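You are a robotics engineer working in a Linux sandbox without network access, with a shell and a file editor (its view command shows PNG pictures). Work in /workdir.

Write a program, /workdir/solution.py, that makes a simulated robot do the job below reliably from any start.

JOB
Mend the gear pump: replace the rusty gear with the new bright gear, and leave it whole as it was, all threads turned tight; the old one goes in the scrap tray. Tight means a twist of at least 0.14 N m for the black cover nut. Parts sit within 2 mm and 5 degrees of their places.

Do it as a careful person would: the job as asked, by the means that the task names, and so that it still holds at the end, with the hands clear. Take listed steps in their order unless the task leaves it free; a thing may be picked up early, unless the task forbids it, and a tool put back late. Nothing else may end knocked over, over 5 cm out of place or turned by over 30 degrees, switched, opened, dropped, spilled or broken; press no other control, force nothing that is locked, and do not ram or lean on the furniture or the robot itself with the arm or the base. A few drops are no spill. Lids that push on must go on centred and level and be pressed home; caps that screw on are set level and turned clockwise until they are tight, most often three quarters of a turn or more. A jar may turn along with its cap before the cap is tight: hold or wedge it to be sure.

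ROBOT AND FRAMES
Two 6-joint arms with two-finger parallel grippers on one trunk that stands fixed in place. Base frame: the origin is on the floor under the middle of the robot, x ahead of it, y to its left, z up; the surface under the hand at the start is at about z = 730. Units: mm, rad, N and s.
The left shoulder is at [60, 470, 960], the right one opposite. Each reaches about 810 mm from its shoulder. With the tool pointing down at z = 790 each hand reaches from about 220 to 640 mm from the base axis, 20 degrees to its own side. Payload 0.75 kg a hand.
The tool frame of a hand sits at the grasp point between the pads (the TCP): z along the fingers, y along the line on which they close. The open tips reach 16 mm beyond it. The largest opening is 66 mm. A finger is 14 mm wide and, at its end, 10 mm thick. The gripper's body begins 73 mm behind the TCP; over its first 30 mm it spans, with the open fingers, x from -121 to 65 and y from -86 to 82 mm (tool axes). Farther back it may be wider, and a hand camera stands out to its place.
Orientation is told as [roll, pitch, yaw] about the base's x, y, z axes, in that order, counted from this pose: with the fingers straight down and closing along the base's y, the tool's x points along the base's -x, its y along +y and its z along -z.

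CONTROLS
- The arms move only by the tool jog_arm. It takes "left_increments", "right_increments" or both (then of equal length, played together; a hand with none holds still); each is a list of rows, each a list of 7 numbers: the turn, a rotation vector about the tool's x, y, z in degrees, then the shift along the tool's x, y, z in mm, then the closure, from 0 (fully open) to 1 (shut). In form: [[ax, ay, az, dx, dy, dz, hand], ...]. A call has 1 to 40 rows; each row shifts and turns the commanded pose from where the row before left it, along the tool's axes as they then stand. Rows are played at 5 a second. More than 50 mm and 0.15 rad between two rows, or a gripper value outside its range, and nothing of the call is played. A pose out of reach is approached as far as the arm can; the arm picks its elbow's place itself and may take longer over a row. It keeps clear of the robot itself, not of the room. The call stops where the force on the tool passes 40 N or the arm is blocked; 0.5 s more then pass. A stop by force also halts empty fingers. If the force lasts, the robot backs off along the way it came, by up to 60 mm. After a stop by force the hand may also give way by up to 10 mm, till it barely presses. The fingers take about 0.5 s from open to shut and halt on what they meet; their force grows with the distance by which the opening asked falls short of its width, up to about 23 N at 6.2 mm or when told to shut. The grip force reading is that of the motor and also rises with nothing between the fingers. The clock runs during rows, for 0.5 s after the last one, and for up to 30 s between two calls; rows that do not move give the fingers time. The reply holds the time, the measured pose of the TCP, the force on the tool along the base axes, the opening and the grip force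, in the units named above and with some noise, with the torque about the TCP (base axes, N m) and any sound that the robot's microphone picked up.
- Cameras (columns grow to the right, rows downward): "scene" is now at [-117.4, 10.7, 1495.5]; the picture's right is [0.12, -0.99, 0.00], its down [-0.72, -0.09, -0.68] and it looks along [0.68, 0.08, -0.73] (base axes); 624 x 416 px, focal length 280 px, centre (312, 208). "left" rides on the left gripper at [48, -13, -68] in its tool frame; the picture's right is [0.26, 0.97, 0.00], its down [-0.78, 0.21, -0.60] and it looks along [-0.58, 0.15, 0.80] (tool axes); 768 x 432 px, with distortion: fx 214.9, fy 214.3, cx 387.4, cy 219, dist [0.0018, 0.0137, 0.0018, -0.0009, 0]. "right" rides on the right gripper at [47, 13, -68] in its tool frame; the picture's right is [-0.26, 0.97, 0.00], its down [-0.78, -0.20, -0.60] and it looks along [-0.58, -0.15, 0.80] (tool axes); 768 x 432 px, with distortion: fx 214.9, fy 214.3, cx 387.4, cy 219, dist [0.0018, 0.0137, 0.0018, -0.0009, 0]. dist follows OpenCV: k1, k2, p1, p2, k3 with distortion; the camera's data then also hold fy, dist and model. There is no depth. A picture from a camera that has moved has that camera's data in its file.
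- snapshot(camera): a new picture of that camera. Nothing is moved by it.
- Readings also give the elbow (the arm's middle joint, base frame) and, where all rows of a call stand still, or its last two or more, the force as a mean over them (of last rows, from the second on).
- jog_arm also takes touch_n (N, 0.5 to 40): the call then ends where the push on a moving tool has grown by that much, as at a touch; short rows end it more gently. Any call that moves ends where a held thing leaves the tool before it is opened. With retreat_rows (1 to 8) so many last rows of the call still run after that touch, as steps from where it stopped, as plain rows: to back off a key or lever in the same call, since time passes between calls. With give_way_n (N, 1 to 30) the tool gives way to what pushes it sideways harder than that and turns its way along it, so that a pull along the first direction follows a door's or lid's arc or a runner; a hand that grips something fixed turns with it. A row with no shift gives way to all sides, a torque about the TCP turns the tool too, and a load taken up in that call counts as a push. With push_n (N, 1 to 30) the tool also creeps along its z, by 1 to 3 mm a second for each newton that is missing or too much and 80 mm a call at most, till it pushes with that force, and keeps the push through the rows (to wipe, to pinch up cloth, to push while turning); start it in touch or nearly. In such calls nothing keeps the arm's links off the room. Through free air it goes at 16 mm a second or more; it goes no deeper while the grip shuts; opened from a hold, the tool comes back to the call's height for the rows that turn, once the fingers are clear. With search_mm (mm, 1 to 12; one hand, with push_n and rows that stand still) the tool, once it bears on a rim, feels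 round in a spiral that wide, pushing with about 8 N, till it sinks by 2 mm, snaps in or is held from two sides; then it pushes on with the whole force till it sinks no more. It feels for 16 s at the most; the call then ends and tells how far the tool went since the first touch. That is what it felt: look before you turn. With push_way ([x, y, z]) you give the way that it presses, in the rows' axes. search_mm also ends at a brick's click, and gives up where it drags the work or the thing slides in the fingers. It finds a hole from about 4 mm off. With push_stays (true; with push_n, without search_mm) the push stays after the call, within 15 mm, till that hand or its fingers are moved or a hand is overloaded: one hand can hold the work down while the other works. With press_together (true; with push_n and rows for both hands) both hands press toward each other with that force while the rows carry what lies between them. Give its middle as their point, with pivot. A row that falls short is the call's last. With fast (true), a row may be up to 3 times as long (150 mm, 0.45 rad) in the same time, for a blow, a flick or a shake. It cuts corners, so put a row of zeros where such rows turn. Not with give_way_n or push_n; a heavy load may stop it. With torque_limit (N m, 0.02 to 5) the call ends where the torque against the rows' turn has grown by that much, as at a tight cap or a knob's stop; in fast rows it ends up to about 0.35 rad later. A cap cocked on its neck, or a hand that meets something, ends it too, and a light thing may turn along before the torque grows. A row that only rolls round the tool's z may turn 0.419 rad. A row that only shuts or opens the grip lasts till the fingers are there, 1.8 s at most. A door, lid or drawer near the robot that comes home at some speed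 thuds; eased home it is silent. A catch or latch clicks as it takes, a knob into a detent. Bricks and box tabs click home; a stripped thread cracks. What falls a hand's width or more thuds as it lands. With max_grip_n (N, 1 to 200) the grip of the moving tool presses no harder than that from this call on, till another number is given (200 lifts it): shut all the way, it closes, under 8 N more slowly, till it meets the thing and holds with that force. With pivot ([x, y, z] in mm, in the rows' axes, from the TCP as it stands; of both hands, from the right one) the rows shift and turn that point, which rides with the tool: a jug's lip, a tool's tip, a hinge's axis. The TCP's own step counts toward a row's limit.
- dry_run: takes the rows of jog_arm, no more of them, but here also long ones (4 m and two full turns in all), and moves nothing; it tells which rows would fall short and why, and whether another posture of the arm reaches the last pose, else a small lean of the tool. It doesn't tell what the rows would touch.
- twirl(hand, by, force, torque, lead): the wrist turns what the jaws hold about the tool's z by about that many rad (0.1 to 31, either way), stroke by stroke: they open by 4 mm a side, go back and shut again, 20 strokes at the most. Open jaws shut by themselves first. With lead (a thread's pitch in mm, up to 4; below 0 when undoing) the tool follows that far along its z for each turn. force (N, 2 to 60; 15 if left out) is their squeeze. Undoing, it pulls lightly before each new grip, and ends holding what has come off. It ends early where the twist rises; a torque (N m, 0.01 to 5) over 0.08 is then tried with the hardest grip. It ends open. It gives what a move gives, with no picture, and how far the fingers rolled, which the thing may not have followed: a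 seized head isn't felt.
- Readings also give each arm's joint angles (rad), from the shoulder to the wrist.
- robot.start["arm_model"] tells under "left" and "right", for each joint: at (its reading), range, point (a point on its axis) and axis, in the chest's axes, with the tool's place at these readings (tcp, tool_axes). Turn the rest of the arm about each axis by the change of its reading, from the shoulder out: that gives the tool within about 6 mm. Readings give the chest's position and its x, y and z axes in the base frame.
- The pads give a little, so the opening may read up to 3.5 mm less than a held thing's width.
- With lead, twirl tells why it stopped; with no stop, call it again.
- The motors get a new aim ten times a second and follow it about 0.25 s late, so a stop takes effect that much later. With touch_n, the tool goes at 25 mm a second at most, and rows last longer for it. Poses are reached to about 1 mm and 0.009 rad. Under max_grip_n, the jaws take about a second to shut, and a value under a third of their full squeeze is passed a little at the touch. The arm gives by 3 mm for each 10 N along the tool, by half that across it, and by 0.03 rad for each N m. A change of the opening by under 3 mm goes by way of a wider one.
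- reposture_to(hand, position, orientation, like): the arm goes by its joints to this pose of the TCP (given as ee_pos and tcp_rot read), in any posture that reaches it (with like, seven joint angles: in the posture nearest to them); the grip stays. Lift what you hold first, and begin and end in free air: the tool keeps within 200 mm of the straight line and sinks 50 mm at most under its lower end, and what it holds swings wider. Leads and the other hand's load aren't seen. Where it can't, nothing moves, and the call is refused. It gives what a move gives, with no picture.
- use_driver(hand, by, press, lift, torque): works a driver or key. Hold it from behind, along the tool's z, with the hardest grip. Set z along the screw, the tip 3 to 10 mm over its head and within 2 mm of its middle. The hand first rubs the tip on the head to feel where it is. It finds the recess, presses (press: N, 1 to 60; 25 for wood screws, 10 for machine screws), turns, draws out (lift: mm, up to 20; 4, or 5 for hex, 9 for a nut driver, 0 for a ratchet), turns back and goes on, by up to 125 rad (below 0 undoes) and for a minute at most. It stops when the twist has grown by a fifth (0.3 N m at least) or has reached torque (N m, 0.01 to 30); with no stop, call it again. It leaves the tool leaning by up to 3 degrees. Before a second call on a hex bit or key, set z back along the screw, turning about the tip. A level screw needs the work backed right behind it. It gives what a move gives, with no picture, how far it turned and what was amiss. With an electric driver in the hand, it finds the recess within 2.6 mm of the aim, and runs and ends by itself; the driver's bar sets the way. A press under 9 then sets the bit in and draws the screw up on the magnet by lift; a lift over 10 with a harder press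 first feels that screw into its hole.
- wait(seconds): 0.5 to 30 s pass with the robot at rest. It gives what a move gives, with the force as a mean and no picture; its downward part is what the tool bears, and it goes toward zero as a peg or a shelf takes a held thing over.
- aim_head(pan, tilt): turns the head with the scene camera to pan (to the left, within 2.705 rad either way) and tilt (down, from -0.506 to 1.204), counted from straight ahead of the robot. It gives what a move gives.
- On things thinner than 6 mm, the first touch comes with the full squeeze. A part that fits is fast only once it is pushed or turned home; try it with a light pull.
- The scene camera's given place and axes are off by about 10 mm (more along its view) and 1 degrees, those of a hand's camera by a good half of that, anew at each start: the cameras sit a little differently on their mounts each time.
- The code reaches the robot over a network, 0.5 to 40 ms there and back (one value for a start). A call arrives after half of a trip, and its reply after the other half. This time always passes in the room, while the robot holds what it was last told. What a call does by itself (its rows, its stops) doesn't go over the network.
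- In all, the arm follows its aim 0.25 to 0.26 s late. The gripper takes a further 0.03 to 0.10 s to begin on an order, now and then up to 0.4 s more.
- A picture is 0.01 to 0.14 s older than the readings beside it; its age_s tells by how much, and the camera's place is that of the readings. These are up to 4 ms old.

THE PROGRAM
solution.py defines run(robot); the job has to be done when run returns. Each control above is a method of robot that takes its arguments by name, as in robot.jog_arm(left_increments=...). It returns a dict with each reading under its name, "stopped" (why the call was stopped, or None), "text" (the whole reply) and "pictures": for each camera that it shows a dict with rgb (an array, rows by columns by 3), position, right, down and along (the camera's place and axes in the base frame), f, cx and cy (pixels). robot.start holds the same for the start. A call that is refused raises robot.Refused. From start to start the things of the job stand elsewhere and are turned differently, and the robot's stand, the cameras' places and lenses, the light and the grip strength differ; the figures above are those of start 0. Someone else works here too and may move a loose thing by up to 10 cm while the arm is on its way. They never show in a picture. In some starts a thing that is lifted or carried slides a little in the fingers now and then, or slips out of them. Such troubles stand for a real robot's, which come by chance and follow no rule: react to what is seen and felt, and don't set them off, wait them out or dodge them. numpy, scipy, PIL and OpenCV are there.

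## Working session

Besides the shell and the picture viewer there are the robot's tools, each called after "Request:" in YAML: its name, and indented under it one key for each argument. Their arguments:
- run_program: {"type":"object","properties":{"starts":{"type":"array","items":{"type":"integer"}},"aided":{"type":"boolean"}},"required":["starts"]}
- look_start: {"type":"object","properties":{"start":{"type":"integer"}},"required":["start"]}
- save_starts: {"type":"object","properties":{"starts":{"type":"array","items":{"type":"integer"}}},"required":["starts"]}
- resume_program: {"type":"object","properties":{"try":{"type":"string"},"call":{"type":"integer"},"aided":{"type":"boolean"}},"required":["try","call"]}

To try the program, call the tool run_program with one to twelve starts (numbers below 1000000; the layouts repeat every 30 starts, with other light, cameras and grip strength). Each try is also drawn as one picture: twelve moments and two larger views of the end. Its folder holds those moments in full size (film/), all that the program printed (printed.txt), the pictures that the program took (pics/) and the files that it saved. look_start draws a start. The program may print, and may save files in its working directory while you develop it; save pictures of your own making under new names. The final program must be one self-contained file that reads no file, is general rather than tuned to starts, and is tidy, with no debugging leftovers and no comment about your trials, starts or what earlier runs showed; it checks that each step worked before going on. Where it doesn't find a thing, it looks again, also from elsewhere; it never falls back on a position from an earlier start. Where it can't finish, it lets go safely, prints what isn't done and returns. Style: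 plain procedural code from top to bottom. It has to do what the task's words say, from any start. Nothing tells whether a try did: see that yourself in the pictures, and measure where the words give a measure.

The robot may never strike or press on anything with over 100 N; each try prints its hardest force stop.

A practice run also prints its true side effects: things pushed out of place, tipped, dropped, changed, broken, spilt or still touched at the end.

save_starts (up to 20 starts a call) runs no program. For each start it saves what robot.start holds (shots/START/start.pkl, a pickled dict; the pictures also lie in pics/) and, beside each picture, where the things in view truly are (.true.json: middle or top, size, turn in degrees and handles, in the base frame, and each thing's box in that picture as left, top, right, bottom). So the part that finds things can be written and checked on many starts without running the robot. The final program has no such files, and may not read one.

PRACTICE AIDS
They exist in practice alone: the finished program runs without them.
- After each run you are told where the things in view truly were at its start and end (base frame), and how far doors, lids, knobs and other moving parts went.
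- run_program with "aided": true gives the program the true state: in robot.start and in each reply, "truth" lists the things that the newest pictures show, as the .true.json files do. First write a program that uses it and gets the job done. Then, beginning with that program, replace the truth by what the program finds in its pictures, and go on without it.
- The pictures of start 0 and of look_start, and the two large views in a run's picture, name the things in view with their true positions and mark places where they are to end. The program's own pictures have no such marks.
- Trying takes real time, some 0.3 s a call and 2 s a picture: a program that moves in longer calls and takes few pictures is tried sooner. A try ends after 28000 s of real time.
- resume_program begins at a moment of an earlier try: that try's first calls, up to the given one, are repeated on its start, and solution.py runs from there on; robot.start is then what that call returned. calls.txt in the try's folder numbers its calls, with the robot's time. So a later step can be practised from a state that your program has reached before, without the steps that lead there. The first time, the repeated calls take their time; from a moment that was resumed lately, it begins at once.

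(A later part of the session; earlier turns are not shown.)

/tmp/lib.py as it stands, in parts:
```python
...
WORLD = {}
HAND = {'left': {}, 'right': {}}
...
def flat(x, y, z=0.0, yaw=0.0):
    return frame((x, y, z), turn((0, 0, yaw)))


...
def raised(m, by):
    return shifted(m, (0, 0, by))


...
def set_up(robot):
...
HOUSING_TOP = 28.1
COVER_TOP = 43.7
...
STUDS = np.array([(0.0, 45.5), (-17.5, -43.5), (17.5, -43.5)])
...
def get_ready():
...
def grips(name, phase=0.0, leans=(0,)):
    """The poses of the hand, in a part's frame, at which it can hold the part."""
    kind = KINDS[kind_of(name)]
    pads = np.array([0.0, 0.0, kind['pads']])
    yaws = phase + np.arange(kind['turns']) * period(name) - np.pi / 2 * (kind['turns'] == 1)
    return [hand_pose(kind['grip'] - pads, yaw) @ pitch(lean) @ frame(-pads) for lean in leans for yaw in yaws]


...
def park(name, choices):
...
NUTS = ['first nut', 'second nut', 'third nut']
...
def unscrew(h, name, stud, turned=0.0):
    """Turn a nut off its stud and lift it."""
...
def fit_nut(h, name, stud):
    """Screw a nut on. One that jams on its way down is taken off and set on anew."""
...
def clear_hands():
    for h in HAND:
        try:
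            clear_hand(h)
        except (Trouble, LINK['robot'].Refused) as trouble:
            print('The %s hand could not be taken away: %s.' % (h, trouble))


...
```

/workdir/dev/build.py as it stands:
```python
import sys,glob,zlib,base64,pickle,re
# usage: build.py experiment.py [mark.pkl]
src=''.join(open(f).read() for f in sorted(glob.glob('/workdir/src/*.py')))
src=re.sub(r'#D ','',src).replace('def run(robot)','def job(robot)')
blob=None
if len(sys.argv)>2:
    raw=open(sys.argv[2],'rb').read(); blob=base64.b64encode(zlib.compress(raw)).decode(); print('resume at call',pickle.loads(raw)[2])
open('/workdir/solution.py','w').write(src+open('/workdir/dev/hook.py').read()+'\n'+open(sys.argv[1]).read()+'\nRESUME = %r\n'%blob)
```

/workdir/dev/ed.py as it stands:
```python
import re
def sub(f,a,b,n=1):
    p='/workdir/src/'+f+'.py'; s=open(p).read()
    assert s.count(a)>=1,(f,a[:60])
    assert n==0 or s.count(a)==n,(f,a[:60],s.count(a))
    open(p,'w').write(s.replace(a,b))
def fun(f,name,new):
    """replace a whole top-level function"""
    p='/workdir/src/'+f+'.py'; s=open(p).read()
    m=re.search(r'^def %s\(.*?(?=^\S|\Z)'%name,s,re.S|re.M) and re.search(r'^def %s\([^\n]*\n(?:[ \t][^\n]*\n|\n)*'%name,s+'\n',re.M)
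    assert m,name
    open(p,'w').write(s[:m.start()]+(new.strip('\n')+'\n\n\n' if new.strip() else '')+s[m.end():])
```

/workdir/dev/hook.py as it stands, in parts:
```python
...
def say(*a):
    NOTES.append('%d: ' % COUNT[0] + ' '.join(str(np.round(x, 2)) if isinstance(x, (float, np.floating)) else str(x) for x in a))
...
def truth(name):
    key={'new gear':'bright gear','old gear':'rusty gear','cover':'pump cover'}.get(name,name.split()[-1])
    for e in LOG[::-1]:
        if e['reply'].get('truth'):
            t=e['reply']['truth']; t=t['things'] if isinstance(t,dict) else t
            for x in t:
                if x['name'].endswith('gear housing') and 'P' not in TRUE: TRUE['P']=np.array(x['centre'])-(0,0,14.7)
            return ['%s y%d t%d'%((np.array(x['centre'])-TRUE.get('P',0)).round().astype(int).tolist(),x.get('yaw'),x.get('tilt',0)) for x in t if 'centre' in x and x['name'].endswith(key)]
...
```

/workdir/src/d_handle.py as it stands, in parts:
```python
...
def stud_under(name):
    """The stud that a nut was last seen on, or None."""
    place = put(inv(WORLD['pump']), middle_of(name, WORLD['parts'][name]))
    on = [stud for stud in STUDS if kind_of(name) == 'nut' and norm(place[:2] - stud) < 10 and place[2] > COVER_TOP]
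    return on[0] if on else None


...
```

```bash
cd /workdir; sed -n 1,345p src/b_see.py
```

```text
# ---------------------------------------------------------------- pictures

def snap(camera):
    picture = call('snapshot', camera=camera)['pictures'][camera]
    return dict(picture, image=np.asarray(picture['rgb'], np.float32))


def project(picture, points):
    depth = np.maximum(points[..., 2], 1e-3)
    x, y = points[..., 0] / depth, points[..., 1] / depth
    k1, k2, p1, p2, k3 = picture.get('dist', np.zeros(5))
    r2 = np.minimum(x * x + y * y, 9)
    s = 1 + r2 * (k1 + r2 * (k2 + r2 * k3))
    return np.stack([picture['f'] * (x * s + 2 * p1 * x * y + p2 * (r2 + 2 * x * x)) + picture['cx'],
                     picture.get('fy', picture['f']) * (y * s + p1 * (r2 + 2 * y * y) + 2 * p2 * x * y) + picture['cy']], -1)


def sample(image, pixels):
    spots = pixels.reshape(-1, 2).astype(np.float32)
    count = len(spots)
    spots = np.vstack([spots, np.zeros((1000 - count % 1000, 2), np.float32)]).reshape(-1, 1000, 2)
    values = cv2.remap(image, spots[..., 0], spots[..., 1], cv2.INTER_LINEAR, borderMode=cv2.BORDER_REPLICATE)
    return values.reshape((-1,) + image.shape[2:])[:count].reshape(pixels.shape[:-1] + image.shape[2:])


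def clear_of(mask, pixels, border=5):
    ok = ((pixels > border) & (pixels < np.array(mask.shape[::-1]) - border - 1)).all(-1)
    index = pixels.round().astype(int) * ok[..., None]
    return ok & (mask[index[..., 1], index[..., 0]] == 0)


def blot(mask, picture, points):
    """Mark the outline of a convex thing, given in the camera's axes."""
    points = points[points[:, 2] > 0.25 * np.hypot(points[:, 0], points[:, 1])]
    if len(points) > 2:
        cv2.fillConvexPoly(mask, cv2.convexHull(project(picture, points).round().astype(np.int32)), 1)


def plan_view(picture, view, centre, half, scale):
    """The picture laid on the level plane through a point: rows run along x, columns along y."""
    ticks = np.arange(-half, half + scale / 2, scale)
    grid = np.stack(np.meshgrid(ticks, ticks, [0.0], indexing='ij'), -1)[:, :, 0] + centre
    points = put(view, grid)
    pixels = project(picture, points)
    seen = (points[..., 2] > 0.3 * norm(points[..., :2], axis=-1)) & clear_of(picture['hidden'], pixels, 2)
    return sample(picture['image'], pixels), seen, grid


def soft(x):
    return 1 / (1 + np.exp(-np.clip(x, -30, 30)))


def yellowness(c):
    return (np.minimum(c[..., 0], 1.3 * c[..., 1]) - c[..., 2]) / (c[..., 0] + 12)


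def gold(c):
    return soft((yellowness(c) - 0.5) / 0.04)


def yellow(c):
    return soft(((c[..., 1] - c[..., 2]) / (c[..., 0] + 12) - 0.46) / 0.03)


def blue(c):
    return soft(((c[..., 2] - c[..., 0]) / (c[..., 2] + 12) - 0.35) / 0.05)


def red(c):
    return soft((c[..., 0] / (c[..., 1:].max(-1) + 8) - 2.1) / 0.1)


def teal(c):
    return soft((c[..., 2] / (c[..., 0] + 4) - 1.25) / 0.05) * (c[..., 2] < 1.55 * c[..., 1])


def brighter(a, b, ratio, spread):
    return soft((a.sum(-1) / (b.sum(-1) + 10) - ratio) / spread)


EDGES = {
    'any': lambda inner, outer: 1.0,
    'gold': lambda inner, outer: gold(inner) * (1 - gold(outer)),
    'blue': lambda inner, outer: blue(inner) * (1 - blue(outer)),
    'red': lambda inner, outer: red(inner) * (1 - red(outer)),
    'wall': lambda inner, outer: blue(inner) + gold(inner),
    'dark': lambda inner, outer: brighter(outer, inner, 1.35, 0.08),
    'label': lambda inner, outer: 2 * soft((np.minimum(yellowness(inner), yellowness(outer)) - 0.35) / 0.04),
    'plate': lambda inner, outer: (soft((outer[..., 0] / (inner[..., 0] + 3) - 1.25) / 0.08)
                                   * (1 - gold(outer)) * (1 - blue(inner)) * (1 - blue(outer))),
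}


def rounded_box(half_x, half_y, radius, step=3.5):
    """Points round a rectangle with round corners, and their outward normals."""
    points, normals = [], []
    for k, (corner, side) in enumerate(zip(((1, 1), (-1, 1), (-1, -1), (1, -1)), ((0, 1), (-1, 0), (0, -1), (1, 0)))):
        angles = (k + (np.arange(6 if radius else 0) + 0.5) / 6) * np.pi / 2
        normals.append(np.c_[np.cos(angles), np.sin(angles)])
        points.append(np.multiply(corner, (half_x - radius, half_y - radius)) + radius * normals[-1])
        length = (half_y if k % 2 else half_x) - max(radius, 1.5)
        along = np.linspace(-length, length, int(2 * length / step) + 2)
        points.append(np.multiply(side, (half_x, half_y)) + np.outer(along, (-side[1], side[0])))
        normals.append(np.tile(side, (len(along), 1)))
    return np.vstack(points), np.vstack(normals)


def circle(radius, centre=(0, 0), count=16):
    angles = np.arange(count) * 2 * np.pi / count
    normals = np.c_[np.cos(angles), np.sin(angles)]
    return np.asarray(centre)[:2] + radius * normals, normals


def prism(shape, low, high):
    points = shape[0]
    return np.vstack([np.c_[points, np.full(len(points), z)] for z in (low, high)])


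def silhouette(shape, low, high, eye):
    """Outline of an upright prism seen from above: points, tangents and outward directions."""
    points, normals = shape
    near = ((eye[:2] - points) * normals).sum(1) > 0
    return (np.c_[points, np.where(near, low, high)], np.c_[-normals[:, 1], normals[:, 0], np.zeros(len(points))],
            np.c_[normals, np.where(near, -1, 1) * (high > low)])


def face(shape, z):
    return silhouette(shape, z, z, np.zeros(3))


def hull(corners, view):
    """Outline of a convex thing from any side: points, tangents and outward directions."""
    seen = put(view, corners)
    ring = corners[cv2.convexHull(np.float32(seen[:, :2] / np.maximum(seen[:, 2:], 1)), returnPoints=False)[:, 0]]
    sides, step = np.roll(ring, -1, axis=0) - ring, np.ptp(corners, axis=0).sum() / 30
    marks = [(k, share) for k, side in enumerate(sides) for count in [int(norm(side) / step + 0.7)]
             for share in (np.arange(count) + 1) / (count + 1)]
    points = np.array([ring[k] + share * sides[k] for k, share in marks])
    return points, np.array([sides[k] / norm(sides[k]) for k, _ in marks]), points - corners.mean(0)


def wall(shape, height, eye):
    """Outline of the part of a prism's wall that faces the eye: points, tangents and outward directions."""
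    points, normals = shape
    near = ((eye[:2] - points) * normals).sum(1) > 0
    tangents = np.c_[-normals[:, 1], normals[:, 0], np.zeros(len(points))]
    lines = [(np.r_[points[k], z], tangents[k], (0, 0, z - height / 2)) for k in np.flatnonzero(near) for z in (0, height)]
    lines += [(np.r_[points[k], z], (0, 0, 1), np.r_[normals[k], 0])
              for k in np.flatnonzero(near != np.roll(near, 1)) for z in np.arange(2, height - 1, 2.0)]
    return [np.array(part, float) for part in zip(*lines)]


def moved(shape, by):
    return shape[0] + by, shape[1]


def joined(*shapes):
    return tuple(np.vstack(part) for part in zip(*shapes))


def repeated(points, normals, count):
    """A shape made of one piece, turned round its middle so many times."""
    turns = [turn((0, 0, k * 2 * np.pi / count))[:2, :2].T for k in range(count)]
    normals = np.array(normals) / norm(normals, axis=1)[:, None]
    return joined(*[(np.array(points) @ r, normals @ r) for r in turns])


def edge_pixels(picture, view, points, tangents, outward):
    pixels = project(picture, put(view, points))
    along = project(picture, put(view, points + 0.05 * tangents)) - pixels
    normals = np.c_[along[:, 1], -along[:, 0]] / (norm(along, axis=1)[:, None] + 1e-12)
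    out = project(picture, put(view, points + 0.05 * outward)) - pixels
    return pixels, normals * np.where((normals * out).sum(1) < 0, -1, 1)[:, None]


def edge_field(colours, seen):
    """Each pixel's edge as a complex number of twice its direction; strong edges have the length 1."""
    rows, columns = np.gradient(cv2.GaussianBlur(np.log(colours + 20), (0, 0), 1.1), axis=(0, 1))
    field = ((rows + 1j * columns) ** 2).sum(2)
    return (field * seen / (abs(field) + 0.002)).astype(np.complex64)


def match(picture, view, centre, half, scale, shape, yaws):
    """How well a flat shape's outline fits the picture's edges at each place of a level plane, and at which turn."""
    size = int(norm(shape[0], axis=1).max() / scale) + 2
    colours, seen, grid = plan_view(picture, view, centre, half + size * scale, scale)
    field, scores = edge_field(colours, seen), []
    for yaw in yaws:
        spin = np.exp(1j * yaw)
        spots = shape[0] @ (1, 1j) * spin / scale
        kernel = np.zeros((2 * size + 1, 2 * size + 1), np.complex64)
        np.add.at(kernel, (spots.real.round().astype(int) + size, spots.imag.round().astype(int) + size),
                  (shape[1] @ (1, 1j) * spin) ** 2 / len(spots))
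        scores.append(sum(cv2.filter2D(part(field).copy(), -1, part(kernel).copy()) for part in (np.real, np.imag)))
    scores, inside = np.array(scores), (slice(size, -size), slice(size, -size))
    return scores.max(0)[inside], np.array(yaws)[scores.argmax(0)][inside], grid[inside]


def peaks(score, size, least, most):
    found = (score == cv2.dilate(score, np.ones((size, size), np.uint8))) & (score > least)
    return np.argwhere(found)[np.argsort(-score[found])[:most]]


def patches(mask, grid):
    """Middle, direction, length, breadth and area of each patch of a plan view's mask."""
    for contour in cv2.findContours(mask.astype(np.uint8), cv2.RETR_EXTERNAL, cv2.CHAIN_APPROX_NONE)[0]:
        points = grid[contour[:, 0, 1], contour[:, 0, 0], :2].astype(np.float32)
        middle, size, angle = cv2.minAreaRect(points)
        yaw = wrap(np.radians(angle) + (size[0] > size[1]) * np.pi / 2, np.pi)
        yield middle, yaw, max(size), min(size), cv2.contourArea(cv2.convexHull(points))


def opened(mask, size):
    return cv2.morphologyEx(mask.astype(np.uint8), cv2.MORPH_OPEN, np.ones((size, size), np.uint8))


def find_patch(picture, view, centre, half, colour, length, breadth, slack):
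    """Pose of the patch of that colour and size, with its long side along y, or None. A far one has to fit better."""
    colours, seen, grid = plan_view(picture, view, centre, half, 2.0)
    found = [(abs(long - length) + abs(short - breadth) + 0.5 * max(norm(middle) - REACH, 0), *middle, yaw)
             for middle, yaw, long, short, area in patches(opened((colour(colours) > 0.5) & seen, 3), grid)
             if area > 0.45 * length * breadth]
    if not found or min(found)[0] > slack:
        return None
    _, x, y, yaw = min(found)
    return flat(x, y, centre[2], yaw)


def find_edges(image, pixels, normals, reach, kind):
    steps = np.arange(-reach - 3, reach + 3.01, 0.5)
    across = np.c_[-normals[:, 1], normals[:, 0]]
    lines = pixels[:, None] + steps[None, :, None] * normals[:, None]
    profile = sum(sample(image, lines + k * across[:, None]) for k in (-1, 0, 1)) / 3
    slope = 2 * norm(gaussian_filter1d(profile, 1.4, order=1, axis=1), axis=2)
    middle = slope[:, 6:-6]
    score = ((middle >= slope[:, 5:-7]) & (middle > slope[:, 7:-5])) * np.minimum(middle, 12)
    score = score * EDGES[kind](profile[:, 1:-11], profile[:, 11:-1]) * np.exp(-0.5 * (steps[6:-6] / reach) ** 2)
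    best, each = score.argmax(1), np.arange(len(pixels))
    a, b, c = (slope[each, best + k] for k in (5, 6, 7))
    offset = steps[best + 6] + 0.5 * np.clip(0.5 * (a - c) / np.minimum(a - 2 * b + c, -1e-6), -1, 1)
    return pixels + offset[:, None] * normals, score[each, best] > 1.5


def fit_edges(picture, view, model, spread, rounds):
    """Refine a thing's pose in the camera. Gives the pose, its information matrix and the share of edges met."""
    first, tiny = view, np.array([0.01, 0.01, 0.01, 1e-4, 1e-4, 1e-4])
    for reach in rounds:
        found = []
        for kind, lines, mask in model(view):
            pixels, normals = edge_pixels(picture, view, *lines)
            edges, ok = find_edges(picture['image'], pixels, normals, reach, kind)
            seen = clear_of(mask, pixels) & (put(view, lines[0])[:, 2] > 15)
            ok &= clear_of(picture['hidden'], edges)
            seen &= ok | (kind != 'label')    # the cover's underside has none
            found.append((lines[0][seen], edges[seen], normals[seen], ok[seen]))
        points, edges, normals, ok = (np.concatenate(part) for part in zip(*found))
        scale = max(0.4, reach / 5)
        for _ in range(4):
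            miss = [((project(picture, put(view @ nudge(d), points)) - edges) * normals).sum(1)
                    for d in (np.zeros(6), *np.diag(tiny))]
            slopes = (np.array(miss[1:]) - miss[0]).T / tiny
            weight = ok / (scale ** 2 + miss[0] ** 2)
            info = slopes.T @ (slopes * weight[:, None])
            pull = slopes.T @ (weight * miss[0]) + six_of(inv(first) @ view) / spread ** 2
            view = view @ nudge(-np.linalg.solve(info + np.diag(1 / spread ** 2), pull))
    met = ok & (abs(miss[0]) < 0.8)
    #D picture['met'] = (points, edges, met)
    return view, info, met.sum() / max(len(met), 20)


# ---------------------------------------------------------------- the hands' cameras

def finger_lines(width):
    """The three edges of each finger that the hand's camera sees, in the tool's axes."""
    for side in (-1, 1):
        inner = side * (width / 2 - 0.06)
        yield (8.5, inner + side * 2.08, 15.8), (0.201, side * 0.433, -1), np.arange(2, 34, 1.5), (1, side, 1)
        yield (8.5, inner, 15.8), (-1, 0, 0), np.linspace(2, 7.8, 8), (0, -0.3 * side, 1)
        yield (-1.3, inner, 15.8), (-0.363, side * 0.101, -1), np.arange(3, 44, 2.0), (-1, -side, 0)


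def finger_edges(width):
    parts = [(start + np.outer(steps, way), np.tile(way, (len(steps), 1)), np.tile(out, (len(steps), 1)))
             for start, way, steps, out in finger_lines(width)]
    return [np.vstack(part) for part in zip(*parts)]


def hide_fingers(h, picture):
    mask = np.zeros(picture['image'].shape[:2], np.uint8)
    lines, steps = list(finger_lines(HAND[h]['width'])), np.arange(0, 75, 3.0)
    for side, outer, inner in ((-1, lines[0], lines[2]), (1, lines[3], lines[5])):
        points = np.vstack([start + np.outer(steps, way) for start, way, _, _ in (outer, inner)])
        points = put(inv(HAND[h]['mount']), points)
        pixels = project(picture, points[points[:, 2] > 0.3 * norm(points[:, :2], axis=1)])
        pixels = np.vstack([pixels, pixels[0] + (300 * side, 400), pixels[0] + (500 * side, 60)])
        cv2.fillConvexPoly(mask, cv2.convexHull(pixels.round().astype(np.int32)), 1)
    picture['hidden'] = cv2.dilate(mask, np.ones((7, 7), np.uint8))


def hand_picture(h):
    picture = snap(h)
    hide_fingers(h, picture)
    return picture


def locate_camera(h, shots):
    """Find where the camera sits on the hand from pictures of the fingers at known openings."""
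    side = 1 if h == 'left' else -1
    axes = Rot.from_matrix([[0.256 * side, -0.776, -0.577], [0.967, 0.205 * side, 0.153 * side], [0, -0.597, 0.803]])
    usual = frame((46.4, -12.5 * side, -67.6), axes.as_matrix())
    best = np.zeros(3)
    for step, count in ((2.4, 8), (0.8, 3)):
        ticks = np.arange(-count, count + 1) * step
        trials, score = best + np.stack(np.meshgrid(ticks, ticks, ticks), -1).reshape(-1, 3), 0
        for picture, width in shots:
            grey = cv2.GaussianBlur(np.log(picture['image'].mean(2) + 10), (0, 0), 1.5)
            lines = [part[::2] for part in finger_edges(width)]
            normals = edge_pixels(picture, inv(usual), *lines)[1] * (2 + step)
            pixels = project(picture, (lines[0][None] - (usual[:3, 3] + trials)[:, None]) @ usual[:3, :3])
            score = score + np.clip(sample(grey, pixels + normals) - sample(grey, pixels - normals), -0.3, 0.7).mean(1)
        best = trials[score.argmax()]
    guess = np.r_[best, 0, 0, 0]

    def mount(x):
        return frame(usual[:3, 3] + x[:3], turn(x[3:]) @ usual[:3, :3])

    for reach in (5, 3, 2):
        found = []
        for picture, width in shots:
            lines = finger_edges(width)
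            pixels, normals = edge_pixels(picture, inv(mount(guess)), *lines)
            found.append((picture, lines[0], normals, *find_edges(picture['image'], pixels, normals, reach, 'dark')))

        def misses(x):
            return np.concatenate([((project(picture, put(inv(mount(x)), points)) - edges) * normals).sum(1)[ok]
                                   for picture, points, normals, edges, ok in found]) / 0.25

        guess = robust_fit(misses, guess, np.array([8, 8, 8, 0.005, 0.005, 0.005]))
    HAND[h]['mount'] = HAND[h]['finger mount'] = mount(guess)
    return (abs(misses(guess)) < 3).sum() / sum(len(part[1]) for part in found)


# ---------------------------------------------------------------- the pump and its parts
# The pump's frame lies in the top face of its body, under the middle of the cover, with y towards the single stud.
```

```bash
cd /workdir; sed -n 345,680p src/b_see.py; cat dev/final.py
```

```text
# The pump's frame lies in the top face of its body, under the middle of the cover, with y towards the single stud.
# A part's frame lies in the middle of its foot.

TABLE = -47.3
HOUSING_TOP = 28.1
COVER_TOP = 43.7
SHAFT_TOP = 35.5
STUD_TOP = 54.0
STUDS = np.array([(0.0, 45.5), (-17.5, -43.5), (17.5, -43.5)])
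SHAFTS = np.array([(0.0, -16.5), (0.0, 15.5)])
TOOTH = np.pi / 5

OUTLINE = rounded_box(28.85, 55.5, 13)
PLATE = moved(rounded_box(49.8, 84.9, 0, 4.5), (-0.15, -0.4))
LABEL = moved(rounded_box(10.05, 25.15, 0), (0.1, 1.45))
RIM = rounded_box(45, 55, 12)
HOLES = joined(*[circle(4.5, stud, 12) for stud in STUDS])
POCKET = joined(*[[part[side * circle(1, count=32)[1][:, 1] > -0.7] for part in circle(19.75, shaft, 32)]
                  for side, shaft in zip((-1, 1), SHAFTS)])
HEXAGON = repeated([(y, 6.5) for y in (-2.6, -1.3, 0, 1.3, 2.6)], [(0, 1)] * 5, 6)
FLANK = [(2.12, 13.5), (2.0, 15), (1.72, 16.5), (1.15, 18)]
TEETH = repeated([(side * x, y) for side in (-1, 1) for x, y in FLANK] + [(0, 19.0)],
                 [(side, y) for side in (-1, 1) for y in (0.05, 0.17, 0.3, 0.42)] + [(0, 1)], 10)

KINDS = {
    'nut': dict(shape=circle(7.5, count=6), height=11.0, half=(7.5, 7.5), turns=6, opening=24, grip=(0, 0, 18.0), pads=11),
    'gear': dict(shape=TEETH, height=28.0, half=(19, 19), turns=10, opening=54, grip=(0, 0, 22.0), pads=8),
    'housing': dict(shape=OUTLINE, height=28.1, half=(29, 55.5), turns=1, opening=66, grip=(0, -3, 22.0), pads=0),
    'cover': dict(shape=OUTLINE, height=15.6, half=(29, 55.5), turns=1, opening=66, grip=(0, -3, 18.0), pads=0),
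    'tray': dict(shape=RIM, height=28.0, half=(47, 57), turns=2),
    'carton': dict(shape=rounded_box(28, 28, 2), height=20.0, half=(30, 30), turns=4),
}


def kind_of(name):
    return name.split()[-1]


def middle_of(name, pose):
    return put(pose, (0, 0, KINDS[kind_of(name)]['height'] / 2))


def corners_of(name, pose):
    kind = KINDS[kind_of(name)]
    return put(pose, prism(kind['shape'], 0, kind['height']))


def foot_of(name, pose):
    """The point under a part's middle, at the height of its lowest corner."""
    return np.r_[middle_of(name, pose)[:2], corners_of(name, pose)[:, 2].min()]


def flip(name):
    """A part's frame as taken from its other face."""
    return frame((0, 0, KINDS[kind_of(name)]['height']), turn((0, np.pi, 0)))


def on_side(name):
    """The pose of a part that lies on its side at the origin, with its faces towards x and -x."""
    pose = frame(axes=turn((0, -np.pi / 2, 0)) @ turn((0, 0, np.pi / 6 * (kind_of(name) == 'nut'))))
    return shifted(pose, -foot_of(name, pose))


def period(name):
    return 2 * np.pi / KINDS[kind_of(name)]['turns']


def part_model(kind, picture):
    height, mask = KINDS[kind]['height'], picture['hidden']

    def model(view):
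        eye = inv(view)[:3, 3]
        if kind == 'nut':
            return [('dark', silhouette(HEXAGON, 0, height, eye), mask)]
        if kind == 'gear':
            return [('any', face(TEETH, height), mask)]
        if kind == 'tray':
            return [('red', face(RIM, height), mask)]
        if kind == 'housing':
            inner = joined(HOLES, POCKET)
            return [('blue', silhouette(OUTLINE, 0, height, eye), mask), ('blue', face((inner[0], -inner[1]), height), mask)]
        return [('gold', silhouette(OUTLINE, 0, height, eye), mask), ('label', face(LABEL, height), mask),
                ('dark', face(HOLES, height), mask)]
    return model


def gear_guesses(picture, view, centre, half):
    scale = 0.5 if half < 30 else 0.75
    score, yaws, grid = match(picture, view, centre + (0, 0, 28), half, scale, TEETH, np.arange(12) * TOOTH / 12)
    return [(score[i, j], flat(*grid[i, j, :2], centre[2], yaws[i, j])) for i, j in peaks(score, 41, 0.25, 4)]


def dark_spots(picture, view, centre, half):
    """Middles of the dark patches of a nut's size, also where they touch a shadow or a seam."""
    colours, seen, grid = plan_view(picture, view, centre + (0, 0, 5.5), half + 20, 0.75)
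    grey, spots = colours.max(2), []
    for darkness, size in ((0.5, 3), (0.5, 9), (0.3, 3)) if seen.any() else ():
        dark = (grey < darkness * np.percentile(grey[seen], 70)) & seen
        for middle, _, long, short, area in patches(opened(dark, size), grid):
            if 11 < short and long < 30 and area > 100 and all(norm(np.subtract(middle, spot)) > 4 for spot in spots):
                spots.append(middle)
    return spots


def guesses(kind, picture, view, centre, half):
    """Rough poses, each with its score, at which such a part may stand on the level plane through a point."""
    if kind == 'gear':
        return gear_guesses(picture, view, centre, half)
    if kind == 'nut':
        return [(1, flat(*spot, centre[2], yaw))
                for spot in dark_spots(picture, view, centre, half) for yaw in np.radians([0, 15, 30, 45])]
    top = centre + (0, 0, KINDS[kind]['height'])
    shape, colour = {'cover': (joined(OUTLINE, LABEL), gold), 'housing': (joined(OUTLINE, POCKET), blue),
                     'tray': (RIM, red)}[kind]
    score, yaws, grid = match(picture, view, top, half, 1.5, shape, np.arange(48) * np.pi / 48)
    colours, seen, _ = plan_view(picture, view, top, half, 1.5)
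    score = score * np.minimum(cv2.blur(colour(colours) * seen, (41, 41)), 0.25)
    return [(score[i, j], flat(*grid[i, j, :2], centre[2], yaws[i, j] + flip))
            for i, j in peaks(score, 21, 0.03, 2) for flip in (0, np.pi)]


def is_rusty(picture, view):
    teeth = np.vstack([circle(radius, count=10)[0] for radius in (11, 13, 15)]) @ turn((0, 0, TOOTH / 2))[:2, :2]
    colour = np.median(sample(picture['image'], project(picture, put(view, np.c_[teeth, np.full(30, 28)]))), axis=0)
    return colour[0] > 1.17 * colour[1]


def refined(name, picture, view, rough, spread):
    """Those of some rough poses that the part's edges bear out, each after the share of edges met, the best first."""
    kind, found = kind_of(name), []
    for guess in rough:
        seen, _, share = fit_edges(picture, view @ guess, part_model(kind, picture), spread,
                                   {'gear': (2, 2, 2), 'nut': (4, 2, 2)}.get(kind, (10, 6, 4, 2, 2)))
        pose = inv(view) @ seen
        if share > 0.6 and (kind != 'gear' or tilt_of(pose) > 0.2 or is_rusty(picture, seen) == (name == 'old gear')):
            found.append((share, pose))
    return sorted(found, key=lambda item: -item[0])


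def see_part(name, picture, view, centre, half):
    """Poses at which a part stands upright on the level plane through a point."""
    kind = kind_of(name)
    spread = np.array([4, 4, 0.5, 0.004, 0.004, 0.3] if kind == 'nut' else [4, 4, 1.5, 0.004, 0.004, 0.08])
    rough = [pose for _, pose in guesses(kind, picture, view, centre, half)]
    return [(share, flat(*pose[:3, 3], yaw_of(pose))) for share, pose in refined(name, picture, view, rough, spread)]


def likely_places(kind, picture, view, centre, half):
    """Where a level plane shows a slab's colour, or edges as dense as those of a gear's teeth."""
    colours, seen, grid = plan_view(picture, view, centre, half + 15, 1.0)
    if kind == 'gear':
        signs = abs(edge_field(colours, seen)) * (1 - blue(colours)) * (1 - gold(colours)) * (1 - red(colours))
    else:
        signs = (gold if kind == 'cover' else blue)(colours) * seen
    score = cv2.GaussianBlur(signs.astype(np.float32), (0, 0), KINDS[kind]['half'][1] * 0.45)
    return [grid[i, j] for i, j in peaks(score, 35, 0.25, 6 if kind == 'gear' else 2)]


def see_tumbled(name, picture, view, centre, half):
    """Poses at which a part lies askew, with its middle near the level plane through a point."""
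    kind, rough = kind_of(name), []
    eye, height = inv(view)[:3, 3], KINDS[kind]['height']
    for place in likely_places(kind, picture, view, centre, half):
        for tilt in np.radians([0, 22, 45] if kind == 'gear' else [0, 17, 34]):
            for heading in np.linspace(0, 2 * np.pi, int(20 * np.sin(tilt)) + 1, endpoint=False):
                plane = frame(place, turn(tilt * np.array([np.cos(heading), np.sin(heading), 0]))) @ flat(0, 0, -height / 2)
                if plane[:3, 2] @ (eye - place) > 0.45 * norm(eye - place):
                    rough += [(score, plane @ pose) for score, pose in guesses(kind, picture, view @ plane, np.zeros(3), 30)]
    rough = [pose for _, pose in sorted(rough, key=lambda item: -item[0])[:24]]
    found = refined(name, picture, view, rough, np.array([5, 5, 8, 0.15, 0.15, 0.08]))
    return [(share, pose) for share, pose in found if share > (0.78 if kind == 'gear' else 0.66)]


def see_on_side(name, picture, view, centre, half):
    """Poses at which a nut or a slab lies on its side on the level plane through a point."""
    kind, side, found = kind_of(name), on_side(name), []

    def outline(view):
        return [('dark' if kind == 'nut' else 'gold', hull(corners_of(name, side), view), picture['hidden'])]

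    def rims(view):    # a face that is seen at a slant mirrors what is round it
        points, *ways = wall(OUTLINE, KINDS[kind]['height'], inv(view @ side)[:3, 3])
        return [('wall', [put(side, points)] + [way @ side[:3, :3].T for way in ways], picture['hidden'])]

    if kind == 'nut':
        places, rounds = dark_spots(picture, view, centre, half), (4, 2, 2)
    else:
        places, rounds = likely_places(kind, picture, view, centre + (0, 0, 43), half), (16, 10, 6, 4, 2, 2)
    for place in places:
        for model in {'nut': [outline], 'housing': [rims], 'cover': [outline, rims]}[kind]:
            for heading in np.arange(12) * np.pi / 12:
                seen, _, share = fit_edges(picture, view @ flat(*place[:2], centre[2], heading), model,
                                           np.array([10, 10, 0.5, 0.004, 0.004, 0.3]), rounds)
                pose = inv(view) @ seen
                if share > (0.8 if kind == 'nut' else 0.74):
                    found.append((share, flat(*pose[:3, 3], yaw_of(pose)) @ side))
    return found


def see_lying(picture, view, centre, half):
    """Poses at which a gear may lie on its side on a level plane: blocks of parallel ribs that end on every side."""
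    colours, seen, grid = plan_view(picture, view, centre + (0, 0, 19), half + 30, 1.0)
    field = edge_field(colours, seen) * (1 - blue(colours)) * (1 - gold(colours)) * (1 - red(colours))
    rows, columns = np.mgrid[-32:33:2, -32:33:2]
    headings, scores = np.arange(36) * np.pi / 36, []
    for heading in headings:
        along, across = rows * np.cos(heading) + columns * np.sin(heading), columns * np.cos(heading) - rows * np.sin(heading)
        boxes = [soft(2 * np.minimum(length - abs(along - a), breadth - abs(across - b))) for a, b, length, breadth in
                 ((0, 9, 14, 10), (0, -9, 14, 10), (22, 0, 5, 19), (-22, 0, 5, 19), (0, 27, 14, 4), (0, -27, 14, 4))]
        ribs = cv2.pyrDown(np.maximum(-(field * np.complex64(np.exp(-2j * heading))).real, 0) ** 2)
        means = [cv2.filter2D(ribs, -1, box / box.sum()) for box in boxes]
        inside = np.sqrt(np.maximum(means[0] * means[1], 0))
        scores.append(inside - 0.6 * np.maximum(*means[2:4]) - 0.3 * np.maximum(*means[4:]))
    scores, found = np.array(scores), []
    for i, j in peaks(scores.max(0), 17, 0.2, 4):
        pose = flat(*grid[2 * i, 2 * j], headings[scores[:, i, j].argmax()])
        eye = inv(view @ pose)[:3, 3]
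        found.append((scores[:, i, j].max(), pose @ flat(14 * eye[0] / eye[2], 0, -19) @ on_side('gear')))
    return found


def is_face_down(h):
    """Whether the held cover shows the two bores of its underside."""
    picture, view = hand_picture(h), inv(HAND[h]['mount']) @ HAND[h]['held']
    bores, plain = (sample(picture['image'], project(picture, put(view, face(shape, 15.6)[0])))[:, 0]
                    for shape in (joined(*[circle(2.5, shaft) for shaft in SHAFTS]), rounded_box(18, 28, 0)))
    #D say('bores', np.percentile(bores, 70) / np.median(plain), truth('cover'))
    return np.percentile(bores, 70) < 0.75 * np.median(plain)


def see_load(h, picture):
    """Where the held part now is in the hand, or None. It may have slid towards the finger tips, or along the jaws."""
    hand, best = HAND[h], None
    kind = kind_of(hand['load'])
    spread = np.array([0.8, 0.8, 1.2, 0.03, 0.03, 0.03] if kind == 'nut' else [2.5, 2.5, 2.5, 0.05, 0.05, 0.06])
    side = flip(kind) if (inv(hand['held']) @ hand['mount'])[2, 3] < 0 else np.eye(4)
    slides = [(0, 0, z) for z in (0, 2, 4, -2, 6, 8, -4, 10, 12, 14, 16, 18, 20, 22, -7, -10, -13, -16)]
    for slide in slides + [(x, 0, 0) for x in (-2, 2, -4, 4, -6, 6)]:
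        guess = inv(hand['mount']) @ shifted(hand['held'], slide) @ side
        seen, _, share = fit_edges(picture, guess, part_model(kind, picture), spread, (4, 3, 2, 2))
        if share > (0.77 if any(slide) and kind == 'nut' else 0.55) and (best is None or share > best[0] + 0.08):
            best = share, hand['mount'] @ seen @ side
        if share > 0.85:
            break
    #D say('load', hand['load'], best and best[0], best and six_of(best[1] @ inv(hand['held']))[3:] * 57.3, best and best[1][:3, 3])


def load_mask(h, picture):
    hand, mask = HAND[h], np.zeros_like(picture['hidden'])
    if hand['load']:
        kind = KINDS[kind_of(hand['load'])]
        shape = rounded_box(kind['half'][0] + 2, kind['half'][1] + 2, min(kind['half'][0], 15))
        blot(mask, picture, put(inv(hand['mount']) @ hand['held'], prism(shape, -6, kind['height'] + 1)))
    return mask


def pump_model(picture):
    on = WORLD['on pump']

    def model(view):
        eye, parts = inv(view)[:3, 3], []
        posts, top = picture['hidden'].copy(), HOUSING_TOP * ('housing' in on) + 15.6 * ('cover' in on)
        for stud in STUDS:
            blot(posts, picture, put(view, prism(circle(8.5 if 'cover' in on else 5, stud), top, STUD_TOP + 2)))
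        block = posts.copy()
        blot(block, picture, put(view, prism(rounded_box(30.5, 57, 13), TABLE + 8, COVER_TOP if 'housing' in on else 0)))
        parts.append(('plate', silhouette(PLATE, TABLE, TABLE + 8, eye), block))
        if 'housing' in on:
            lines = silhouette(OUTLINE, 0, HOUSING_TOP, eye)
            parts.append(('blue', [part[(lines[0][:, 2] == 0) | ('cover' not in on)] for part in lines], posts))
        if 'cover' in on:
            parts.append(('gold', silhouette(OUTLINE, HOUSING_TOP, COVER_TOP, eye), posts))
            parts.append(('label', face(LABEL, COVER_TOP), posts))
        return parts
    return model


def camera(h):
    return tool(h) @ HAND[h]['mount']


def calibrate():
    """Fit both arms' joint offsets, the cameras' seats and the pump's place to all views of the pump so far."""
    hands = [(h, hand) for h, hand in HAND.items() if hand['views']]

    def misses(x):
        pump, parts = inv(flat(*(WORLD['pump guess'] + x[:4]))), []
        for (h, hand), own in zip(hands, x[4:].reshape(-1, 12)):
            mount = nudge(own[6:]) @ hand['finger mount']
            parts += [whiten @ six_of(pump @ forward(h, q + own[:6]) @ mount @ view) for q, view, whiten in hand['views']]
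        return np.concatenate(parts)

    spread = np.r_[30, 30, 1.5, 0.1, ([0.05] * 6 + [0.5, 0.3, 0.7, 0.004, 0.004, 0.004]) * len(hands)]
    guess = np.concatenate([six_of(WORLD['pump'])[[0, 1, 2, 5]] - WORLD['pump guess']]
                           + [np.r_[hand['offsets'], six_of(hand['mount'] @ inv(hand['finger mount']))] for _, hand in hands])
    x = robust_fit(misses, guess, spread, 12 if len(hands[-1][1]['views']) < 4 else 4)
    WORLD['pump'] = flat(*(WORLD['pump guess'] + x[:4]))
    for (_, hand), own in zip(hands, x[4:].reshape(-1, 12)):
        hand.update(offsets=own[:6], mount=nudge(own[6:]) @ hand['finger mount'], fix=np.eye(4))


def look_at_pump(h, rough=False, learn=False):
    """Take a picture and correct the hand's pose by where the pump is seen, if it is."""
    hand, picture = HAND[h], hand_picture(h)
    picture['hidden'] |= load_mask(h, picture)
    view = inv(camera(h)) @ WORLD['pump']
    if rough:
        cover = find_patch(picture, view, np.array([0, 0, COVER_TOP]), 130, gold, 113, 63, 50)
        if cover is None:
            return
        view = view @ cover @ flat(0, 0, -COVER_TOP)
        for model in (lambda v: pump_model(picture)(v)[1:3], pump_model(picture)):
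            view = fit_edges(picture, view, model, np.array([10, 10, 10, 0.06, 0.06, 0.06]), (15, 10, 6, 4, 3))[0]
    spread, rounds = ((3.0, 0.02), (7, 4, 2, 2)) if learn else ((0.6, 0.003), (3, 2, 2))
    view, info, share = fit_edges(picture, view, pump_model(picture), np.repeat(spread, 3), rounds)
    #D say('pump view', h, share)
    if share < (0.68 if learn else 0.4):
        return
    lever = inv(WORLD['pump']) @ tool(h)
    swing = np.eye(6)
    swing[:3, 3:] = np.cross(lever[:3, 3] + (0, 0, 60), np.eye(3)).T
    wobble = swing @ np.diag(np.array([0.3, 0.3, 0.5, 0.002, 0.002, 0.002]) ** 2) @ swing.T
    blur = 4 * inv(info + np.diag(1 / np.array([30, 30, 30, 0.3, 0.3, 0.3]) ** 2))
    if learn:
        hand['views'].append((hand['q'], view, inv(np.linalg.cholesky(blur + wobble))))
        calibrate()
    hand['fix'] = np.eye(4)
    seen = six_of(inv(WORLD['pump']) @ camera(h) @ view)
    hand['fix'] = WORLD['pump'] @ inv(nudge(2 * wobble @ np.linalg.solve(2 * wobble + blur, seen))) @ inv(WORLD['pump'])
    #D say('   seen', seen * U, np.degrees(hand['offsets']), six_of(WORLD['pump']))

import glob,re
src='\n\n\n'.join(open(f).read().strip('\n') for f in sorted(glob.glob('/workdir/src/*.py')))+'\n'
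src=''.join(l for l in src.splitlines(True) if not l.lstrip().startswith('#D '))
open('/workdir/solution.py','w').write(src); compile(src,'s','exec'); print(len(src.splitlines()),'lines')
```

```bash
cd /workdir; grep "sight third nut" runs/042_start339/notes.txt | cut -c1-170 | head -14; grep -n "MARK\|turned" runs/042_start339/notes.txt | tail -12 | cut -c1-150
```

```text
46:117: turned 1200.0 12.3 [  0.12  45.32  67.75   0.12   0.1  119.2 ]
47:121: turned 1500.0 12.3 [  0.06  45.37  67.69  -0.02   0.12 119.09]
48:125: turned 1800.0 12.6 [  0.72  45.57  69.37  -0.19  -0.06 118.87]
49:135: turned 2100.0 12.4 [  0.41  45.57  69.94  -0.04  -0.01 118.94]
50:143: turned 2400.0 12.2 [  0.09  45.33  71.33  -0.02   0.12 119.37]
57:189: turned 295.88 12.3 [-17.44 -43.66  63.77  -1.99   0.56 117.02]
59:198: turned 595.88 12.4 [-17.6  -44.36  67.97  -2.05   0.57 116.79]
61:207: turned 895.88 12.5 [-17.88 -44.07  66.52  -1.59   0.44 116.17]
62:211: turned 1195.88 12.2 [-17.37 -44.33  67.73  -1.75   0.62 116.23]
63:215: turned 1495.88 12.2 [-17.22 -44.48  68.61  -1.95   0.67 116.05]
65:224: turned 1795.88 12.6 [-17.89 -44.05  69.19  -1.67   0.65 115.37]
67:236: turned 2095.88 12.2 [-18.1  -43.54  69.15  -1.62   0.58 115.77]
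```

```bash
cd /workdir; sed -n 66,100p runs/042_start339/notes.txt | cut -c1-210
```

```text
232: regrip [ 0.34  0.7  -4.41]
236: turned 2095.88 12.2 [-18.1  -43.54  69.15  -1.62   0.58 115.77]
242: LOST second nut [-18.68 -42.31  79.52  -1.59   0.44 116.34] ['[-18, -44, 57] y-153 t0', '[17, -44, 50] y-90 t0']
246: sight second nut [(0.83, array([-18.43, -43.96,  58.6 ]), 50, 0), (0.77, array([-18.4 , -43.94,  58.53]), -9, 0)] ['[-125, 248, -42] y31 t0', '[-18, -44, 57] y-153 t0', '[17, -44, 50] y-90 t0']
248: sight second nut [(1.0, array([-18.84, -44.07,  58.14]), -4, 0), (1.0, array([-18.94, -44.05,  58.53]), 0, 0)] ['[-125, 248, -42] y31 t0', '[-18, -44, 57] y-153 t0', '[17, -44, 50] y-90 t0']
250: sight second nut [(0.87, array([-17.49, -42.59,  57.5 ]), -6, 0), (0.8, array([-17.75, -42.22,  58.11]), 47, 0)] ['[-18, -44, 57] y-153 t0', '[17, -44, 50] y-90 t0']
257: at grip second nut [ 1.42 -1.83  1.58 -0.29 -0.42 -0.22] [-19.48 -39.59  68.34  -3.91  -5.57 -65.14]
260: load second nut 0.9 [ 0.68  0.21 -0.86] [-2.1   0.12 17.23]
262: load second nut 0.8 [0.24 0.22 0.25] [-4.01  0.02 24.83]
264: LOST second nut [-18.62 -35.5  102.27  -3.79  -6.39 -64.4 ] ['[-18, -44, 57] y-156 t0', '[17, -44, 50] y-90 t0']
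268: sight second nut [(0.73, array([-19.02, -43.93,  58.24]), -12, 0), (0.73, array([-19.25, -44.  ,  58.39]), 48, 0)] ['[-125, 248, -42] y31 t0', '[-18, -44, 57] y-156 t0', '[17, -44, 50] y-90 t0']
270: sight second nut [(0.97, array([-18.24, -44.15,  57.98]), -8, 0), (0.97, array([-18.29, -44.09,  58.12]), 51, 0)] ['[-125, 248, -42] y31 t0', '[-18, -44, 57] y-156 t0', '[17, -44, 50] y-90 t0']
272: sight second nut [(0.8, array([-18.02, -42.39,  57.06]), -12, 0), (0.8, array([-17.96, -42.53,  56.93]), 49, 0)] ['[-18, -44, 57] y-156 t0', '[17, -44, 50] y-90 t0']
280: at grip second nut [ 0.18  0.52  0.33  0.42 -0.25  0.01] [-18.58 -41.81  69.03  -4.74  -6.05 -70.18]
283: load second nut 0.9 [ 0.97 -0.02 -1.49] [-0.29  0.16 19.27]
285: LOST second nut [-16.96 -41.71  91.85  -4.47  -6.57 -69.9 ] ['[-18, -44, 57] y-160 t0', '[17, -44, 50] y-90 t0']
289: sight second nut [(0.77, array([-18.45, -43.74,  58.37]), -11, 0), (0.67, array([-18.71, -43.75,  58.6 ]), -13, 0)] ['[-125, 248, -42] y31 t0', '[-18, -44, 57] y-160 t0', '[17, -44, 50] y-90 t0']
291: sight second nut [(0.97, array([-18.7 , -44.09,  58.16]), -11, 0), (0.97, array([-18.72, -44.09,  58.21]), 46, 0)] ['[-125, 248, -42] y31 t0', '[-18, -44, 57] y-160 t0', '[17, -44, 50] y-90 t0']
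293: sight second nut [(0.87, array([-16.81, -43.65,  57.1 ]), -11, 0), (0.87, array([-16.83, -43.63,  57.14]), 48, 0)] ['[-18, -44, 57] y-160 t0', '[17, -44, 50] y-90 t0']
301: at grip second nut [-0.64 -0.11 -0.45 -0.02  0.22 -0.1 ] [-16.62 -42.29  69.97  -4.06  -6.16 -70.25]
304: load second nut 0.9 [ 0.52 -0.34 -0.63] [ 1.49  0.18 20.42]
306: load second nut 0.9 [ 0.41 -0.83 -0.11] [ 0.07  0.14 25.43]
308: LOST second nut [-17.3  -43.4   92.82  -4.22  -6.81 -70.3 ] ['[-18, -44, 57] y-161 t0', '[17, -44, 50] y-90 t0']
312: sight second nut [(0.87, array([-18.17, -44.13,  58.26]), -13, 0), (0.8, array([-18.32, -44.15,  58.33]), 47, 0)] ['[-125, 248, -42] y31 t0', '[-18, -44, 57] y-161 t0', '[17, -44, 50] y-90 t0']
314: sight second nut [(0.87, array([-17.65, -44.26,  58.  ]), -11, 0), (0.87, array([-17.68, -44.27,  58.04]), 48, 0)] ['[-125, 248, -42] y31 t0', '[-18, -44, 57] y-161 t0', '[17, -44, 50] y-90 t0']
316: sight second nut [(0.93, array([-17.7 , -43.16,  56.77]), -12, 0), (0.9, array([-17.73, -42.95,  56.91]), 46, 0)] ['[-18, -44, 57] y-161 t0', '[17, -44, 50] y-90 t0']
325: at grip second nut [ 0.2  -0.03  0.2  -0.06 -0.12  0.15] [-18.34 -41.89  68.98  -4.27  -5.83 -70.7 ]
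328: load second nut 0.9 [ 0.54 -0.43 -0.37] [ 1.28  0.14 22.62]
330: LOST second nut [-15.75 -44.74  92.29  -4.48  -6.72 -70.68] ['[-18, -44, 57] y-160 t0', '[17, -44, 50] y-90 t0']
334: sight second nut [(0.83, array([-18.21, -43.33,  58.44]), -12, 0), (0.73, array([-18.03, -43.12,  58.21]), -12, 0)] ['[-125, 248, -42] y31 t0', '[-18, -44, 57] y-160 t0', '[17, -44, 50] y-90 t0']
336: sight second nut [(0.9, array([-18.72, -44.  ,  58.22]), 50, 0), (0.9, array([-18.72, -43.99,  58.2 ]), 52, 0)] ['[-125, 248, -42] y31 t0', '[-18, -44, 57] y-160 t0', '[17, -44, 50] y-90 t0']
338: sight second nut [(0.9, array([-17.06, -43.87,  57.04]), -11, 0), (0.9, array([-17.08, -43.86,  57.06]), 49, 0)] ['[-18, -44, 57] y-160 t0', '[17, -44, 50] y-90 t0']
348: at grip second nut [ 0.62 -1.13  3.13 -0.23 -0.27  0.17] [-18.16 -41.52  66.33  -4.16  -5.63 -69.75]
351: load second nut 0.9 [ 0.22  0.02 -0.37] [-1.27  0.27 17.4 ]
353: load second nut 0.95 [ 0.49 -0.48 -0.48] [-2.72  0.11 23.67]
```

```bash
cd /workdir; python - <<'E'
import sys; sys.path.insert(0,'dev')
from ed import *
sub('d_handle','norm(place[:2] - stud) < 10','norm(place[:2] - stud) < 7',1)
E
cat > dev/e24.py <<'E'
def main(robot):
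    global comes_up
    real, fake = comes_up, []
    def comes_up(h):
        if fake:
            fake.pop(); say('FAKE up'); return True
        return real(h)
    set_up(robot); get_ready(); pump = WORLD['pump']
    seats = {'housing': pump, 'cover': raised(pump, HOUSING_TOP)}
    WORLD['fitted'].update(seats, **{name: pump @ flat(*stud, COVER_TOP) for name, stud in zip(NUTS, STUDS)})
    for name, stud in list(zip(NUTS, STUDS))[::-2]:
        fake.append(1)
        unscrew('left', name, stud); say('RESULT after unscrew', HAND['left']['load']); park(name, grips(name)); say('RESULT', name, truth(name))
    for name, stud in list(zip(NUTS, STUDS))[2:]:
        fit_nut('left', name, stud); say('RESULT', name, truth(name))
    clear_hands()
E
python dev/build.py dev/e24.py
```

```text
(no output)
```

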